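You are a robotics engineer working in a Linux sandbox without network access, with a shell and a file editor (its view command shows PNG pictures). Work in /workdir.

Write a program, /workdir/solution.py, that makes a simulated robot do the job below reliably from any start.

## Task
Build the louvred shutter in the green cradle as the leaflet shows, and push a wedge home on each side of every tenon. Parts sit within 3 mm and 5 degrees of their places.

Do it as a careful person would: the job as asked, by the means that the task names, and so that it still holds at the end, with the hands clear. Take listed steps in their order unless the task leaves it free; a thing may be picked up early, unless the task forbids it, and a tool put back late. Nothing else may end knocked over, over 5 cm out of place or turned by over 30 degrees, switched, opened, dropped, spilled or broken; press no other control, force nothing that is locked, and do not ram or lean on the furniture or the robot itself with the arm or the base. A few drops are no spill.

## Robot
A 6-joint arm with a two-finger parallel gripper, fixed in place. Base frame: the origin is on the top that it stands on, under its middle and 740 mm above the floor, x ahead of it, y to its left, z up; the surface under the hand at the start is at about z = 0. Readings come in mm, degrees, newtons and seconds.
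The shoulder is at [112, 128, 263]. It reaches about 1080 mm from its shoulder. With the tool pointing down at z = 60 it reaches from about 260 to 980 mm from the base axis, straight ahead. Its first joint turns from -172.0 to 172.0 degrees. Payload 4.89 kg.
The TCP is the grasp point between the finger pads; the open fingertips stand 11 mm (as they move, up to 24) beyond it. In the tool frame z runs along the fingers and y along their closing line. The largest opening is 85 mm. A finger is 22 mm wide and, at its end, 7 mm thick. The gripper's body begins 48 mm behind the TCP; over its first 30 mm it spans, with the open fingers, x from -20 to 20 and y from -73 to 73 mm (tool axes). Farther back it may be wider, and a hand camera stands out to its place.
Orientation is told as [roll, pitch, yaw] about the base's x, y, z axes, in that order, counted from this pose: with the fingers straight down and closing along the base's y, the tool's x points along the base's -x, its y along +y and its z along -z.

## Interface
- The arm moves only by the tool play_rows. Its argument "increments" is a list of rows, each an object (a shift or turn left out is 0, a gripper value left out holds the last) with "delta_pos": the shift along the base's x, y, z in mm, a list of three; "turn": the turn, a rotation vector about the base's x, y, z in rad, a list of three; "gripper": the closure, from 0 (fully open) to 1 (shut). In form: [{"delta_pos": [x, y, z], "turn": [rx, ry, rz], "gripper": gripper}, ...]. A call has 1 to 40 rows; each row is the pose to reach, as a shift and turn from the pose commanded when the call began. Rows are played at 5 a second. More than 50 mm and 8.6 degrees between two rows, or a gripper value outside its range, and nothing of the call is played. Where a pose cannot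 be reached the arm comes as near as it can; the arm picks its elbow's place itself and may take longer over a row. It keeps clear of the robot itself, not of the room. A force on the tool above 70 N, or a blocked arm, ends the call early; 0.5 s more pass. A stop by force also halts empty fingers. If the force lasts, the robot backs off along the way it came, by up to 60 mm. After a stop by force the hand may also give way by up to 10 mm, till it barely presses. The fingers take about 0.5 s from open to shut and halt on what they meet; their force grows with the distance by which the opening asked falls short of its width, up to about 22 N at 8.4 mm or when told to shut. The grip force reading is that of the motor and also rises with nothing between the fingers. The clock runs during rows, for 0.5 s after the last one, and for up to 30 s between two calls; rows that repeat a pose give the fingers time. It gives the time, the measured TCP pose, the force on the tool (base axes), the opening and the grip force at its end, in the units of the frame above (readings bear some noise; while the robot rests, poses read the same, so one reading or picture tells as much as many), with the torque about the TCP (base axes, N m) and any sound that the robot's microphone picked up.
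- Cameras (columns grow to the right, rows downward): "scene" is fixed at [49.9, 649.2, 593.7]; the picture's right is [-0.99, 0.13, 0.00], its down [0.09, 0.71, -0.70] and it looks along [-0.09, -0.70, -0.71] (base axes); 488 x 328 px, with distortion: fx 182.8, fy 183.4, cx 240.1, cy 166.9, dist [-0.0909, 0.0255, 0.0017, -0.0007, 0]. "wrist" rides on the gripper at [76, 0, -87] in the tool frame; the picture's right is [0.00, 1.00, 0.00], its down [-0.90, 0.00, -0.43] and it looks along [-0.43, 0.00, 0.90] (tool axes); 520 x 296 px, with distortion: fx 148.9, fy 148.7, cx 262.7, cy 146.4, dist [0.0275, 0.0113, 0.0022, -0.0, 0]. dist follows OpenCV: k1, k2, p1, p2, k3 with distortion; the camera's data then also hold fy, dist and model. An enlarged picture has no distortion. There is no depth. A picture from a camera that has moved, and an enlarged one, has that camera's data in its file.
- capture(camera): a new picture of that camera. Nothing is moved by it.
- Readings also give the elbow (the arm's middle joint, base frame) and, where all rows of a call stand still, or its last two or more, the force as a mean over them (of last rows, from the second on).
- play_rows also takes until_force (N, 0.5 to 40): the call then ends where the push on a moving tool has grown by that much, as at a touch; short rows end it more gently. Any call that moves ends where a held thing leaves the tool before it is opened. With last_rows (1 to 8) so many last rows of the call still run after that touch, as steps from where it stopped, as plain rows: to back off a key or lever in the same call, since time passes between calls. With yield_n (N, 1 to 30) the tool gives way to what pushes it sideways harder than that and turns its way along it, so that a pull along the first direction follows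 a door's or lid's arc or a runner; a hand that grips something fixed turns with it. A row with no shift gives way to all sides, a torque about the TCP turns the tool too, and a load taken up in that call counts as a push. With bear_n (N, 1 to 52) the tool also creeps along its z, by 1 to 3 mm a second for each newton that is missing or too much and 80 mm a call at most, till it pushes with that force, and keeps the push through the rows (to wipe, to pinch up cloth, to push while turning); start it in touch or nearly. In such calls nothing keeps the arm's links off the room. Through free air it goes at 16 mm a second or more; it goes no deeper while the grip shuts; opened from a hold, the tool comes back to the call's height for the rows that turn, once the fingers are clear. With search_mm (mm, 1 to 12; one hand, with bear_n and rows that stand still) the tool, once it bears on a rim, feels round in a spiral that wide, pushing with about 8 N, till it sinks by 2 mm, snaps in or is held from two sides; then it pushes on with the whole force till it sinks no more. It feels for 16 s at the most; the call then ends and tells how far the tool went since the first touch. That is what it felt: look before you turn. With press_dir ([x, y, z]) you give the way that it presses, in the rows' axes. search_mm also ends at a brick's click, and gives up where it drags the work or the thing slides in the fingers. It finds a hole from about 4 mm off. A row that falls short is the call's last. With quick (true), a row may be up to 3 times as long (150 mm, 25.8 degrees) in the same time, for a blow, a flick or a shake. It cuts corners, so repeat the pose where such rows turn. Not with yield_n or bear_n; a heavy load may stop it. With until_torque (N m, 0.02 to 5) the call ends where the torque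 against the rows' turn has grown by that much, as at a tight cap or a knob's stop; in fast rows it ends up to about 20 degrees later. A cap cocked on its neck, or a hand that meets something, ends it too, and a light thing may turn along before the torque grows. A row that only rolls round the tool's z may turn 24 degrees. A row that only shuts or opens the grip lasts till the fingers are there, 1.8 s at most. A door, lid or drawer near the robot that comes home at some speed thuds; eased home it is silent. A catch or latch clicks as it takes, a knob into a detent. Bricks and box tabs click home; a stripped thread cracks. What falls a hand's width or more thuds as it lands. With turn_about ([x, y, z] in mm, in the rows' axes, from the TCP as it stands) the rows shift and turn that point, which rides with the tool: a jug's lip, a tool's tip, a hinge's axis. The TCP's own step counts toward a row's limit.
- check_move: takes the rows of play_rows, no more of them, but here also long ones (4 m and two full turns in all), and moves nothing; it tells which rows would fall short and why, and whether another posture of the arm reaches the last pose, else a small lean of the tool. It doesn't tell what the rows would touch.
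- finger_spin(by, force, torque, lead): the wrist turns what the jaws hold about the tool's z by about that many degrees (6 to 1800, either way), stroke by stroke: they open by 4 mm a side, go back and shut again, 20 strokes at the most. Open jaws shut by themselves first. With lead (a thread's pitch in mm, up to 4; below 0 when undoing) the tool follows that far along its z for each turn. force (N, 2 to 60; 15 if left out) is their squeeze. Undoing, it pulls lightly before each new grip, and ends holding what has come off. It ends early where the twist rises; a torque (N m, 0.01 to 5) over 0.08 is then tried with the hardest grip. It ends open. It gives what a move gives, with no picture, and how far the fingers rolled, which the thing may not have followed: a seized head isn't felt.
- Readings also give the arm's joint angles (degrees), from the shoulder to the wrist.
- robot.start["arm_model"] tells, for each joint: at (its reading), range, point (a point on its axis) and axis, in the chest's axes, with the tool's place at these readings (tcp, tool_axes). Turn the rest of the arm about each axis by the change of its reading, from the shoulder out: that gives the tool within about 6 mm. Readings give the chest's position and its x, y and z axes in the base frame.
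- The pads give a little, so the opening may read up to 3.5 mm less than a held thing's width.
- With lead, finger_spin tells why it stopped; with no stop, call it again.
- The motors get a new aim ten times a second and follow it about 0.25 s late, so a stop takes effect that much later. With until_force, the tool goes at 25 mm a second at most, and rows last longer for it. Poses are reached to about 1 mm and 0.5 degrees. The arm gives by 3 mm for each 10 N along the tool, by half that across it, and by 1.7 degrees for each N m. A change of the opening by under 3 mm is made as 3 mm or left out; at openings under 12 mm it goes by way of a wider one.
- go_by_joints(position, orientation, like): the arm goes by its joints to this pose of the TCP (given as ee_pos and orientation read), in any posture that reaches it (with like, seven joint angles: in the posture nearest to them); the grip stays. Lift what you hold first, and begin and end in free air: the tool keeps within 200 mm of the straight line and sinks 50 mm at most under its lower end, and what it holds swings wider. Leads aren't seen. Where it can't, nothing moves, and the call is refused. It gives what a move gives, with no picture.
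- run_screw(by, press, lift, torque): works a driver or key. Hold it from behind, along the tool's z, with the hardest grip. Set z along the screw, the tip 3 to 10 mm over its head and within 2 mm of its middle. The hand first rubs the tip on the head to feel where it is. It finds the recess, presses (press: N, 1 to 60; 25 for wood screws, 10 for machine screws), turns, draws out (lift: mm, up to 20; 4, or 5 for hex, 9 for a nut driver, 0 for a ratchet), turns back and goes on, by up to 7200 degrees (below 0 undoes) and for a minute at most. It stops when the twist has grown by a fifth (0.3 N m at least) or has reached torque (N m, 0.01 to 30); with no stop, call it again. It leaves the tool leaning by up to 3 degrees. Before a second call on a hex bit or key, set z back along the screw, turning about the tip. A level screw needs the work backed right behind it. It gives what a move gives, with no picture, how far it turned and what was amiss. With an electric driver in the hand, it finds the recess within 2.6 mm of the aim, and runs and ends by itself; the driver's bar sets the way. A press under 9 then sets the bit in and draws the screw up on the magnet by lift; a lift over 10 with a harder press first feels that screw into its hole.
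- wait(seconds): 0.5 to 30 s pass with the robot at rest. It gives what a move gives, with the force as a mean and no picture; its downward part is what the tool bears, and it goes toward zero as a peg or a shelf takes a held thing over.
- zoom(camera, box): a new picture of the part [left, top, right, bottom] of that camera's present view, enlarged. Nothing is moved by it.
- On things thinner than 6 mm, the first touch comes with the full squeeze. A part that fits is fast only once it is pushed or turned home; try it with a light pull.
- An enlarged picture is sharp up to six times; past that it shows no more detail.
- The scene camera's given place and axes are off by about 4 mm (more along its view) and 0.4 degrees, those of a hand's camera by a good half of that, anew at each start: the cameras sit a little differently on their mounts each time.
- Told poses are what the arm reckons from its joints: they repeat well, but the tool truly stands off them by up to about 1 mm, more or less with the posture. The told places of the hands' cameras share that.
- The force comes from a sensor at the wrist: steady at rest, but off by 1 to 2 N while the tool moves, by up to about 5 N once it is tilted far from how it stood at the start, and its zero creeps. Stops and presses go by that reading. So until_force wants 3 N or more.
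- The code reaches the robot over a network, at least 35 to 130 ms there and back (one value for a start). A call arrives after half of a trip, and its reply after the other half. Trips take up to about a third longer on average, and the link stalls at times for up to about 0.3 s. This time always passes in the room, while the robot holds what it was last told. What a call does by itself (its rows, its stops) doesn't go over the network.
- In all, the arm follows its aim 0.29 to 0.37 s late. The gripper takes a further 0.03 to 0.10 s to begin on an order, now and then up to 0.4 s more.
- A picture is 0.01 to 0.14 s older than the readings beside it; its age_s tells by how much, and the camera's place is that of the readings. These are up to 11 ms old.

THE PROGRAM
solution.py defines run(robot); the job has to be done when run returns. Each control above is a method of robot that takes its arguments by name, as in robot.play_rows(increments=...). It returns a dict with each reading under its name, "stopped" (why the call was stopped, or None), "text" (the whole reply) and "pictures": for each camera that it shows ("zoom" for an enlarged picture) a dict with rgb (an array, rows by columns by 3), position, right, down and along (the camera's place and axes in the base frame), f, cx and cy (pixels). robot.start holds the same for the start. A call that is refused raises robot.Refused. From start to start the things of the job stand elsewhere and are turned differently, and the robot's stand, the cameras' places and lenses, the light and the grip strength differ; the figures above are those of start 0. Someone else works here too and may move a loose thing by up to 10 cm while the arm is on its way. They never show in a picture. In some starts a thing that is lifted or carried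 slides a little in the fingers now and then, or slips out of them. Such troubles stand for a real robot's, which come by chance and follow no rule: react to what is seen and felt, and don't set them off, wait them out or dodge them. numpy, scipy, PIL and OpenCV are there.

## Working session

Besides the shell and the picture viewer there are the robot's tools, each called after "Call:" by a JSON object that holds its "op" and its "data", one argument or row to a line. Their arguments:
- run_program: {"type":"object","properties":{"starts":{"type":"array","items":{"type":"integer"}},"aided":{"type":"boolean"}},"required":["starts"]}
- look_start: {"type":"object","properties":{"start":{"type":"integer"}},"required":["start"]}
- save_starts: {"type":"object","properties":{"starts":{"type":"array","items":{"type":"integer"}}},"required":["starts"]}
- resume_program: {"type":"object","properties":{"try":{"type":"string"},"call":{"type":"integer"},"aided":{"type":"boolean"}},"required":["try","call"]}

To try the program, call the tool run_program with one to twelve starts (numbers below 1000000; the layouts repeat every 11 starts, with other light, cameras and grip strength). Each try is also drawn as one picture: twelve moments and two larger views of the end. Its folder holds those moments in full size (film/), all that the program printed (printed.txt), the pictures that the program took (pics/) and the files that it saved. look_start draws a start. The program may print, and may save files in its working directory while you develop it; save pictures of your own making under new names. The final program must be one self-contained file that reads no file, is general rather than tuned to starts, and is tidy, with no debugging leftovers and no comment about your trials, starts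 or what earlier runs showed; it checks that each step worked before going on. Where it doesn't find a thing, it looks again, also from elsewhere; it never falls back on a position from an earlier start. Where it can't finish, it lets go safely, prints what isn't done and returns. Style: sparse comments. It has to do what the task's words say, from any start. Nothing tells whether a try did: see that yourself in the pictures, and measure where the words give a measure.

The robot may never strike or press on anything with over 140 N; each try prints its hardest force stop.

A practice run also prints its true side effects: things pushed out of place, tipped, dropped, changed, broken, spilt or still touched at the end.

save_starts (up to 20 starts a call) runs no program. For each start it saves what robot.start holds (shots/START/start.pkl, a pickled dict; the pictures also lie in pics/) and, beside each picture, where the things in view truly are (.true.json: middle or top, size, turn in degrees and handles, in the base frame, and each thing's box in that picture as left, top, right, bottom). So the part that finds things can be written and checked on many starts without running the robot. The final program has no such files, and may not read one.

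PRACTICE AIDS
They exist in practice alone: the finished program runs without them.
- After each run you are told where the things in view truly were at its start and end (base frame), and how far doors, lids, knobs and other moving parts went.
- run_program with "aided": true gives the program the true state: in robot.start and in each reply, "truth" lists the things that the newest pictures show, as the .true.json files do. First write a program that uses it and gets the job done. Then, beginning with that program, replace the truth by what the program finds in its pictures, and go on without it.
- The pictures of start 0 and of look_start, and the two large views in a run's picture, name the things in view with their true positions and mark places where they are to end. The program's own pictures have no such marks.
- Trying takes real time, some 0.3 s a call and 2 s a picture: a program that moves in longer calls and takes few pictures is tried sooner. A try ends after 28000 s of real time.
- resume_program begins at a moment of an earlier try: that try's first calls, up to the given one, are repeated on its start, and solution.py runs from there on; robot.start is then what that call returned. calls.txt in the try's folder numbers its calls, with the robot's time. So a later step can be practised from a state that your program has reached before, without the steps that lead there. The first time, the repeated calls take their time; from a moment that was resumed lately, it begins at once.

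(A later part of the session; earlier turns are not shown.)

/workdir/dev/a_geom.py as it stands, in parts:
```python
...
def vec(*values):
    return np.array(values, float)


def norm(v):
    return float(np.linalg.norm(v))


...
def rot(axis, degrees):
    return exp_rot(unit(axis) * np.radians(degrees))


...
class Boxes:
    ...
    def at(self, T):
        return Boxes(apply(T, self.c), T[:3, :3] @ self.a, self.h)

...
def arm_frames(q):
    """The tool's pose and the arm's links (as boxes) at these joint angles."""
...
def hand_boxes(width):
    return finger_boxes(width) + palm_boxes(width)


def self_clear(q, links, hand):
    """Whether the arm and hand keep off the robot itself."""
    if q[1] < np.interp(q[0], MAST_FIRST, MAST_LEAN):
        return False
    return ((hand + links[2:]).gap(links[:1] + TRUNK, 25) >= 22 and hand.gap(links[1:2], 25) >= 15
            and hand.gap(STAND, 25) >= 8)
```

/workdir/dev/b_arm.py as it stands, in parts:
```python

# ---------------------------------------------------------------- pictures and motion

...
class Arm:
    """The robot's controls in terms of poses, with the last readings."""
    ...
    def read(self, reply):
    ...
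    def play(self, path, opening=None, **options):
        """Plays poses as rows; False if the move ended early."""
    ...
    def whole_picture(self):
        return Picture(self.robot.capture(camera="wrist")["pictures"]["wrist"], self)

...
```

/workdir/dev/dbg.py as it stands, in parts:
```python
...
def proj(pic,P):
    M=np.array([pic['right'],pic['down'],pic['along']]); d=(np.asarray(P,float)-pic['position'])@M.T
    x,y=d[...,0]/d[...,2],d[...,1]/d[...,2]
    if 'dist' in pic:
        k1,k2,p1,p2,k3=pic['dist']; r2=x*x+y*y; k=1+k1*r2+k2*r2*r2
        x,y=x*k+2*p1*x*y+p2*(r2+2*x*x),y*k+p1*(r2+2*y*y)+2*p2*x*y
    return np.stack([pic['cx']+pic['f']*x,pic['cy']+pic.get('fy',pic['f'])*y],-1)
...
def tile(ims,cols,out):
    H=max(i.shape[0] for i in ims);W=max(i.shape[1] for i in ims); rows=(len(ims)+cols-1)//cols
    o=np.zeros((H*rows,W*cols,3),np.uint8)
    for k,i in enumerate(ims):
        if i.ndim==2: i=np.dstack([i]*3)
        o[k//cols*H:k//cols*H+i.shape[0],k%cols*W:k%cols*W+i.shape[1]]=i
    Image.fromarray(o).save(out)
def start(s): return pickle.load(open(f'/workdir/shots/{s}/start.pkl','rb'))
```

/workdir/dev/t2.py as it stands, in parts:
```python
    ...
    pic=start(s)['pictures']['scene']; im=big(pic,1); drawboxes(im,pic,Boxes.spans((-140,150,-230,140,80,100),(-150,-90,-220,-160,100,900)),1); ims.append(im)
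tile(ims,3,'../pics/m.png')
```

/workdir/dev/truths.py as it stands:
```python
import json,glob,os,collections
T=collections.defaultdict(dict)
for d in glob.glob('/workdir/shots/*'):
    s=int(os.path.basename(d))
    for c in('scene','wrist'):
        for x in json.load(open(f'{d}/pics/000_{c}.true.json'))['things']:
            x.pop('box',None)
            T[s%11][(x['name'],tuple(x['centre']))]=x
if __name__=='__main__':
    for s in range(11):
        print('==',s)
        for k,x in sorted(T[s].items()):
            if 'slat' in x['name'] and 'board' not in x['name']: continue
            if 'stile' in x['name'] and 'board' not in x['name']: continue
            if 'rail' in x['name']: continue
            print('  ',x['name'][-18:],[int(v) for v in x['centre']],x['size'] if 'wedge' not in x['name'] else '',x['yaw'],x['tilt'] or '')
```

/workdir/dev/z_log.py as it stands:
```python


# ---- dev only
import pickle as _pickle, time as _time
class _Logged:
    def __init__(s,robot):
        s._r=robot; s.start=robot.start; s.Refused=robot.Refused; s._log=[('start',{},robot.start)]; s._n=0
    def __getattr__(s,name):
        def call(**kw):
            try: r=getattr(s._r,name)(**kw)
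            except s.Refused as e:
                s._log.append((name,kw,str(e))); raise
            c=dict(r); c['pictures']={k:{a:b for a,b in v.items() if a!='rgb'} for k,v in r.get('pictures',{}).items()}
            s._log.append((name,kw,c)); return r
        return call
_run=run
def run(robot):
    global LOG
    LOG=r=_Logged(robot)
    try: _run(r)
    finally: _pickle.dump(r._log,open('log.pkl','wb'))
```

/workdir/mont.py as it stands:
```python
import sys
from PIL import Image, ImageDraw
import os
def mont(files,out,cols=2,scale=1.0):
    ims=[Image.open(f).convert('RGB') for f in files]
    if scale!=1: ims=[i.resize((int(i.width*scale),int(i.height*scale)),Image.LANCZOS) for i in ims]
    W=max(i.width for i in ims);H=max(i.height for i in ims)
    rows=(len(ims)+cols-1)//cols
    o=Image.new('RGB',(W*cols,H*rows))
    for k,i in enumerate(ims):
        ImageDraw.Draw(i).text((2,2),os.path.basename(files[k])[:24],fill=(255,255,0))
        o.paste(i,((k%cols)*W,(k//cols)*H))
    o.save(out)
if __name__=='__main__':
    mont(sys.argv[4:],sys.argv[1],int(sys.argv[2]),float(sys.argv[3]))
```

View /workdir/pics/m.png

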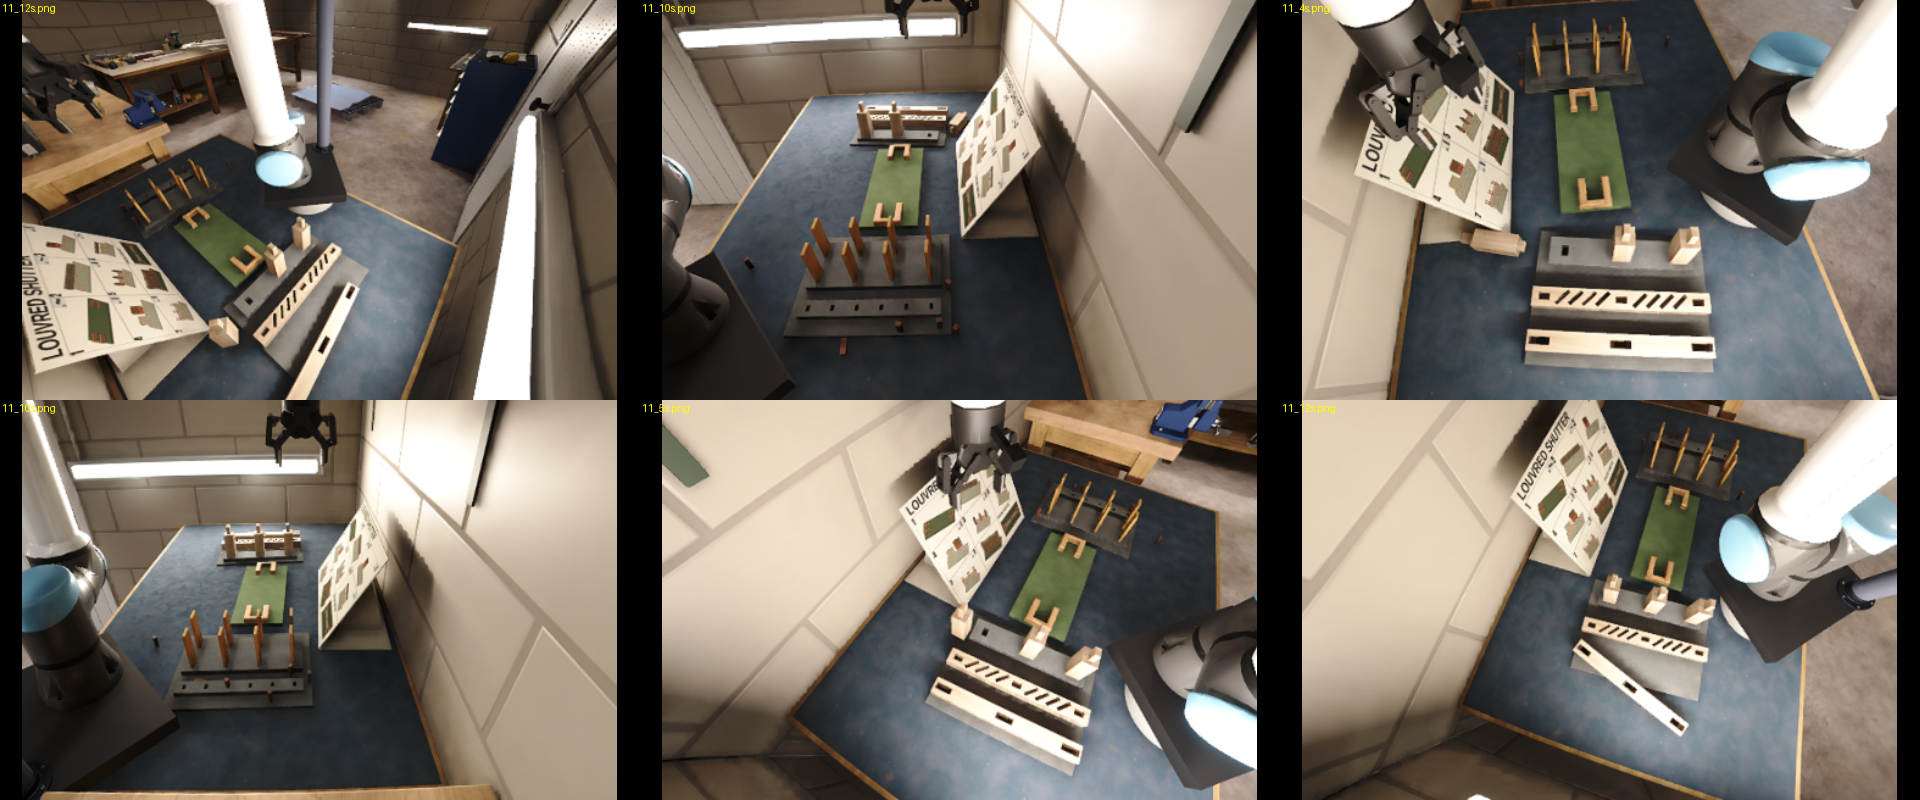

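```bash
cd /workdir/dev; cat > e5.py <<'E'
def qgo(a,q):
    q=vec(*q); q0=a.q; n=int(np.abs(q-q0).max()/4)+1
    ok=a.play([arm_frames(q0+(q-q0)*k/n)[0] for k in range(1,n+1)])
    if not ok: print('short',a.stopped)
def run(robot):
    a=Arm(robot); t=robot.start['truth']
    B=[x['centre'] for x in t if x['name']=='lower stile'][0][0]>500
    q1=a.q[0]
    qgo(a,(q1,-25,135,110,90,0)) if not B else qgo(a,(q1,-15,125,110,90,0))
    for q in ([(-40,-25,140,190,90,0),(-5,-25,140,200,90,0),(25,-15,140,200,90,0),(75,-5,130,200,90,0)] if not B else [(-40,-35,150,200,90,0),(0,-25,140,200,90,0),(35,-15,130,200,90,0),(35,15,90,185,110,0)]):
        qgo(a,q); a.whole_picture()
E
cat a_geom.py b_arm.py e5.py z_log.py > ../solution.py; python3 - <<'E'
from a_geom import *
for q in [(-20,-25,135,110,90,0),(-40,-25,140,190,90,0),(-5,-25,140,200,90,0),(25,-15,140,200,90,0),(75,-5,130,200,90,0),(-40,-35,150,200,90,0),(0,-25,140,200,90,0),(35,-15,130,200,90,0),(35,15,90,185,110,0)]:
    T,L=arm_frames(vec(*q)); print(q,T[:3,3].round(),T[:3,2].round(2),self_clear(vec(*q),L,hand_boxes(85).at(T)))
E
```

```text
(-20, -25, 135, 110, 90, 0) [377.  27. 272.] [ 0.  0. -1.] True
(-40, -25, 140, 190, 90, 0) [ 480. -177.  516.] [ 0.74 -0.62 -0.26] True
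(-5, -25, 140, 200, 90, 0) [496.  96. 561.] [ 0.99 -0.09 -0.09] True
(25, -15, 140, 200, 90, 0) [430. 320. 483.] [ 0.88  0.41 -0.26] True
(75, -5, 130, 200, 90, 0) [ 71. 560. 495.] [ 0.25  0.93 -0.26] True
(-40, -35, 150, 200, 90, 0) [ 423. -130.  524.] [ 0.76 -0.64 -0.09] True
(0, -25, 140, 200, 90, 0) [486. 134. 561.] [ 1.    0.   -0.09] True
(35, -15, 130, 200, 90, 0) [389. 394. 586.] [ 0.82  0.57 -0.09] True
(35, 15, 90, 185, 110, 0) [629. 461. 631.] [ 0.95  0.25 -0.16] True
```

```bash
cd /workdir/dev; python3 - <<'E'
s=open('e5.py').read()
s=s[:s.index('    qgo(a,(q1,-25')]+'''    qgo(a,(q1,-12,135,123,90,0))
    for q in ([-50,-15,30,80] if not B else [-70,-35,0,35]):
        qgo(a,(q,10,150,238,90,0)); a.whole_picture()
'''
open('e5.py','w').write(s)
E
cat a_geom.py b_arm.py e5.py z_log.py > ../solution.py
```

```text
(no output)
```

Call:
{"op": "run_program", "data": {
  "starts": [0,7],
  "aided": true
}}

```text
start 0: the program ran to its end; ended at 19 s after 9 calls; force stops 0; side effects: none; picture: runs/013_start0/film.png
truly, at the start (base frame, mm): lower stile middle [55.0, 393.0, 23.0], turned 45.0 degrees; upper stile middle [23.0, 533.0, 22.0], turned 52.0 degrees; tenoned rail middle [44.0, 250.0, 76.0], turned -45.0 degrees; tenoned rail middle [121.0, 328.0, 76.0], turned -45.0 degrees; tenoned rail middle [238.0, 490.0, 67.0], turned -174.0 degrees; oak slat middle [407.0, -85.0, 64.0], turned -48.0 degrees; oak slat middle [453.0, -135.0, 64.0], turned -48.0 degrees; oak slat middle [466.0, -31.0, 64.0], turned -48.0 degrees; oak slat middle [512.0, -81.0, 64.0], turned -48.0 degrees; oak slat middle [526.0, 23.0, 64.0], turned -48.0 degrees; oak slat middle [571.0, -28.0, 64.0], turned -48.0 degrees; oak slat middle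 [585.0, 77.0, 64.0], turned -48.0 degrees; oak slat middle [631.0, 26.0, 64.0], turned -48.0 degrees; small walnut wedge middle [345.0, -240.0, 17.0], turned -24.0 degrees; small walnut wedge middle [538.0, -217.0, 25.0], turned -63.0 degrees; small walnut wedge middle [629.0, 79.0, 25.0], turned 155.0 degrees
truly, at the end (base frame, mm): lower stile middle [55.0, 393.0, 23.0], turned 45.0 degrees; upper stile middle [23.0, 533.0, 22.0], turned 52.0 degrees; tenoned rail middle [44.0, 250.0, 76.0], turned -45.0 degrees; tenoned rail middle [121.0, 328.0, 76.0], turned -45.0 degrees; tenoned rail middle [238.0, 490.0, 67.0], turned -174.0 degrees; oak slat middle [407.0, -85.0, 64.0], turned -48.0 degrees; oak slat middle [453.0, -135.0, 64.0], turned -48.0 degrees; oak slat middle [466.0, -31.0, 64.0], turned -48.0 degrees; oak slat middle [512.0, -81.0, 64.0], turned -48.0 degrees; oak slat middle [526.0, 23.0, 64.0], turned -48.0 degrees; oak slat middle [571.0, -28.0, 64.0], turned -48.0 degrees; oak slat middle [585.0, 77.0, 64.0], turned -48.0 degrees; small walnut wedge middle [629.0, 79.0, 25.0], turned 155.0 degrees; small walnut wedge middle [706.0, 6.0, 25.0], turned 97.0 degrees; stile parts board middle [64.0, 385.0, 11.0], turned -45.0 degrees; panelled door leaflet middle [208.0, 689.0, 751.0], turned -45.0 degrees
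truly, parts that move: vice jaw slides from 0 (shut) to 80 (open) mm: 0 at the start, 0 to 0 on the way, 0 at the end

start 7: the program ran to its end; ended at 18 s after 9 calls; force stops 0; side effects: none; picture: runs/013_start7/film.png
truly, at the start (base frame, mm): lower stile middle [832.0, 387.0, 23.0], turned -53.0 degrees; upper stile middle [891.0, 431.0, 23.0], turned -53.0 degrees; tenoned rail middle [692.0, 419.0, 76.0], turned -143.0 degrees; tenoned rail middle [759.0, 331.0, 76.0], turned -143.0 degrees; tenoned rail middle [959.0, 205.0, 17.0], turned -122.0 degrees; oak slat middle [336.0, 25.0, 64.0], turned -135.0 degrees; oak slat middle [288.0, -23.0, 64.0], turned -135.0 degrees; oak slat middle [392.0, -32.0, 64.0], turned -135.0 degrees; oak slat middle [344.0, -80.0, 64.0], turned -135.0 degrees; oak slat middle [449.0, -88.0, 64.0], turned -135.0 degrees; oak slat middle [401.0, -136.0, 64.0], turned -135.0 degrees; oak slat middle [506.0, -145.0, 64.0], turned -135.0 degrees; oak slat middle [457.0, -193.0, 64.0], turned -135.0 degrees; small walnut wedge middle [164.0, -72.0, 17.0], turned -92.0 degrees; small walnut wedge middle [248.0, 104.0, 17.0], turned -38.0 degrees; small walnut wedge middle [357.0, -237.0, 25.0], turned -122.0 degrees
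truly, at the end (base frame, mm): lower stile middle [832.0, 387.0, 23.0], turned -53.0 degrees; upper stile middle [891.0, 431.0, 23.0], turned -53.0 degrees; tenoned rail middle [692.0, 419.0, 76.0], turned -143.0 degrees; tenoned rail middle [759.0, 331.0, 76.0], turned -143.0 degrees; tenoned rail middle [959.0, 205.0, 17.0], turned -122.0 degrees; oak slat middle [336.0, 25.0, 64.0], turned -135.0 degrees; oak slat middle [288.0, -23.0, 64.0], turned -135.0 degrees; oak slat middle [392.0, -32.0, 64.0], turned -135.0 degrees; oak slat middle [344.0, -80.0, 64.0], turned -135.0 degrees; oak slat middle [449.0, -88.0, 64.0], turned -135.0 degrees; oak slat middle [401.0, -136.0, 64.0], turned -135.0 degrees; oak slat middle [506.0, -145.0, 64.0], turned -135.0 degrees; oak slat middle [457.0, -193.0, 64.0], turned -135.0 degrees; small walnut wedge middle [164.0, -72.0, 17.0], turned -92.0 degrees; small walnut wedge middle [248.0, 104.0, 17.0], turned -38.0 degrees; small walnut wedge middle [357.0, -237.0, 25.0], turned -122.0 degrees
```

```bash
cd /workdir; python3 mont.py pics/m.png 2 1.4 $(ls runs/013_start0/pics/*wrist.png | tail -4) $(ls runs/013_start7/pics/*wrist.png | tail -4)
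```

```text
(no output)
```

View /workdir/pics/m.png

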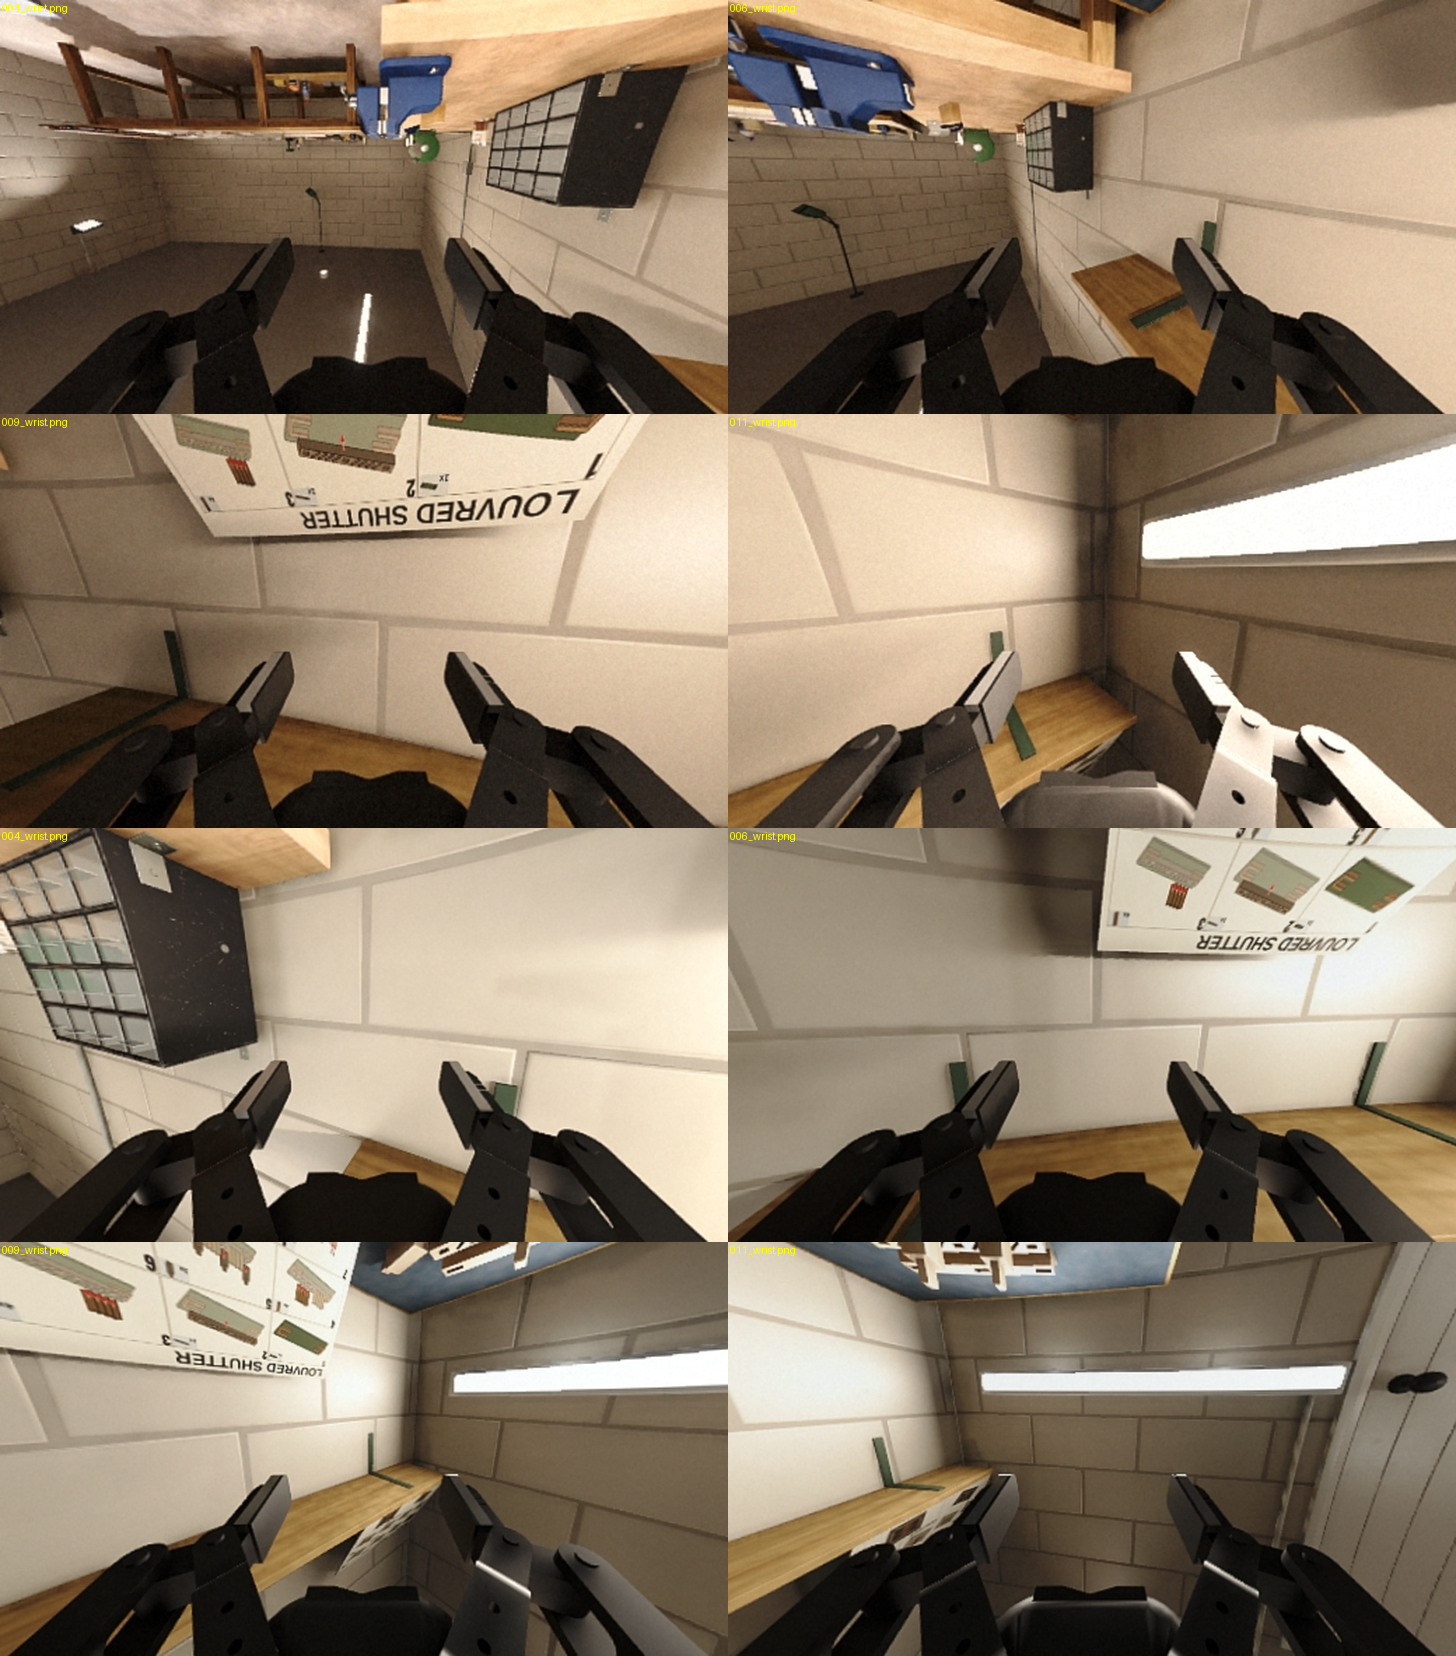

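```bash
cd /workdir/dev; cat > t5.py <<'E'
from a_geom import *
from dbg import *
from truths import T as TT
ims=[]
for lay in range(11):
    h=135 if lay in (0,2,3,5,8,9) else 45
    u=rot(Z,h)@X; n=rot(Z,h-90)@X
    S=np.mean([x['centre'] for x in TT[lay].values() if x['name']=='oak slat'],0); L=[x['centre'] for x in TT[lay].values() if x['name']=='lower stile'][0]
    C=(S+L)/2*[1,1,0]; print(lay,'mid u,n',(C@u).round(),(C@n).round(),'S',(S@u).round(),(S@n).round(),'L',(L@u).round(),(L@n).round())
    u0=round(C@u,-1); n0=round(C@n,-1)
    gu,gn=np.meshgrid(np.arange(-900,900,3.5),np.arange(500,-600,-3.5))
    P=(u0-gu)[...,None]*u+(n0+gn)[...,None]*n
    st=[]
    for s in range(lay,74,11):
        pic=start(s)['pictures']['scene']; uv=proj(pic,P).astype(np.float32)
        im=cv2.remap(pic['rgb'],uv[...,0],uv[...,1],cv2.INTER_LINEAR).astype(float)
        d=(P-pic['position']); ok=(d@pic['along']>0.45*np.linalg.norm(d,axis=2))&(im.sum(2)>0)
        im[~ok]=np.nan; st.append(im)
    import warnings; warnings.simplefilter('ignore')
    m=np.nan_to_num(np.nanmedian(st,0)).astype(np.uint8)
    for k in range(-800,900,200): m[::3,int((k+900)/3.5)]=(255,255,0)
    for k in range(-400,500,200): m[int((500-k)/3.5),::3]=(255,255,0)
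    cv2.putText(m,f'{lay}: u0 {u0} n0 {n0}',(5,15),0,.5,(255,0,0),2)
    ims.append(m)
tile(ims,3,'../pics/m.png')
E
python3 t5.py
```

```text
0 mid u,n -76.0 334.0 S -392.0 350.0 L 239.0 317.0
1 mid u,n 536.0 341.0 S 221.0 340.0 L 851.0 342.0
2 mid u,n -60.0 344.0 S -379.0 340.0 L 258.0 347.0
3 mid u,n -100.0 333.0 S -429.0 340.0 L 229.0 327.0
4 mid u,n 550.0 334.0 S 221.0 340.0 L 879.0 329.0
5 mid u,n -112.0 290.0 S -425.0 286.0 L 201.0 294.0
6 mid u,n 533.0 324.0 S 208.0 337.0 L 858.0 311.0
7 mid u,n 542.0 327.0 S 221.0 340.0 L 862.0 315.0
8 mid u,n -104.0 279.0 S -425.0 286.0 L 217.0 272.0
9 mid u,n -164.0 337.0 S -475.0 336.0 L 147.0 339.0
10 mid u,n 535.0 328.0 S 221.0 340.0 L 849.0 315.0
```

View /workdir/pics/m.png

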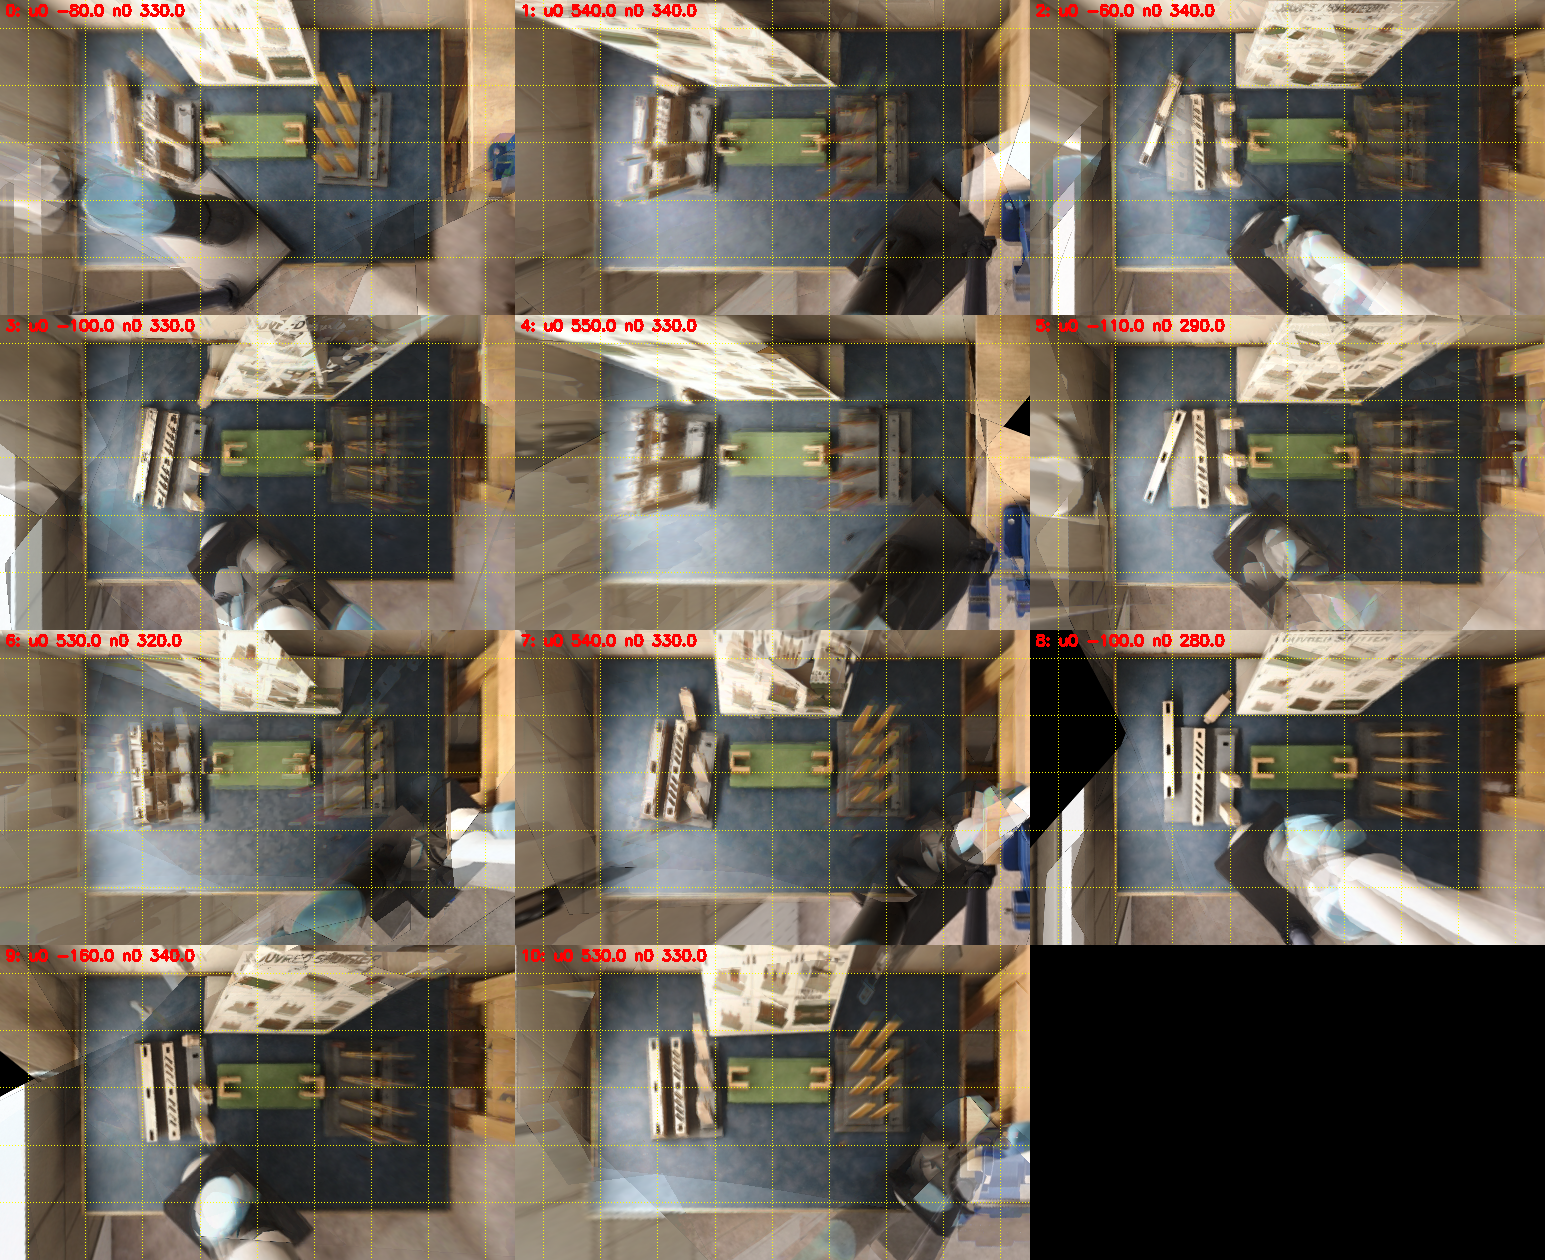

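```bash
cd /workdir && ls -la . dev runs | head -100
```

```text
.:
total 56
drwxr-xr-x  7 agent agent  4096 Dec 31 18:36 .
drwxr-xr-x 22 root  root   4096 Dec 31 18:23 ..
drwxr-xr-x  2 agent agent  4096 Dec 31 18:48 dev
-rw-r--r--  1 agent agent   654 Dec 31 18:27 mont.py
drwxr-xr-x  2 agent agent  4096 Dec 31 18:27 pics
drwxr-xr-x 21 agent agent  4096 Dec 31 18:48 runs
drwxr-xr-x 78 agent agent  4096 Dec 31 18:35 shots
-rw-r--r--  1 agent agent 15247 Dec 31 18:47 solution.py
drwxr-xr-x  3 agent agent  4096 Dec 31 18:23 start0
-rw-r--r--  1 agent agent   703 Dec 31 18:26 tools_list.py

dev:
total 84
drwxr-xr-x 2 agent agent 4096 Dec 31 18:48 .
drwxr-xr-x 7 agent agent 4096 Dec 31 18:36 ..
-rw-r--r-- 1 agent agent 8924 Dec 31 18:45 a_geom.py
-rw-r--r-- 1 agent agent 5139 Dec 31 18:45 b_arm.py
-rw-r--r-- 1 agent agent 2354 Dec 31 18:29 base0.py
-rw-r--r-- 1 agent agent 1772 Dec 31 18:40 dbg.py
-rw-r--r-- 1 agent agent 1039 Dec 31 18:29 e1.py
-rw-r--r-- 1 agent agent 2140 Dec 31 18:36 e2.py
-rw-r--r-- 1 agent agent 1313 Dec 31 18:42 e3.py
-rw-r--r-- 1 agent agent 1378 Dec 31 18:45 e4.py
-rw-r--r-- 1 agent agent  463 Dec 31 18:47 e5.py
-rw-r--r-- 1 agent agent  814 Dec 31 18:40 t1.py
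-rw-r--r-- 1 agent agent  467 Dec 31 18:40 t2.py
-rw-r--r-- 1 agent agent 1679 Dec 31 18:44 t3.py
-rw-r--r-- 1 agent agent 1599 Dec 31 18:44 t4.py
-rw-r--r-- 1 agent agent 1320 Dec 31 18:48 t5.py
-rw-r--r-- 1 agent agent  772 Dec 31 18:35 truths.py
-rw-r--r-- 1 agent agent  721 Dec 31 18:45 z_log.py

runs:
total 84
drwxr-xr-x 21 agent agent 4096 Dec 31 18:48 .
drwxr-xr-x  7 agent agent 4096 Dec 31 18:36 ..
drwxr-xr-x  3 agent agent 4096 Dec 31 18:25 002_start1
drwxr-xr-x  4 agent agent 4096 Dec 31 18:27 003_start7
drwxr-xr-x  4 agent agent 4096 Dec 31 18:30 004_start3
drwxr-xr-x  4 agent agent 4096 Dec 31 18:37 009_start7
drwxr-xr-x  4 agent agent 4096 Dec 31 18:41 010_start7
drwxr-xr-x  4 agent agent 4096 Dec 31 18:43 011_start10
drwxr-xr-x  4 agent agent 4096 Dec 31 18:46 012_start0
drwxr-xr-x  4 agent agent 4096 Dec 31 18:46 012_start1
drwxr-xr-x  4 agent agent 4096 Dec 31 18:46 012_start10
drwxr-xr-x  4 agent agent 4096 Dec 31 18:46 012_start2
drwxr-xr-x  4 agent agent 4096 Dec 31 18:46 012_start3
drwxr-xr-x  4 agent agent 4096 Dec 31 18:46 012_start4
drwxr-xr-x  4 agent agent 4096 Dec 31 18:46 012_start5
drwxr-xr-x  4 agent agent 4096 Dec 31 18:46 012_start6
drwxr-xr-x  4 agent agent 4096 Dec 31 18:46 012_start7
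drwxr-xr-x  4 agent agent 4096 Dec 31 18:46 012_start8
drwxr-xr-x  4 agent agent 4096 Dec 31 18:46 012_start9
drwxr-xr-x  4 agent agent 4096 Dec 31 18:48 013_start0
drwxr-xr-x  4 agent agent 4096 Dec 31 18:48 013_start7
```

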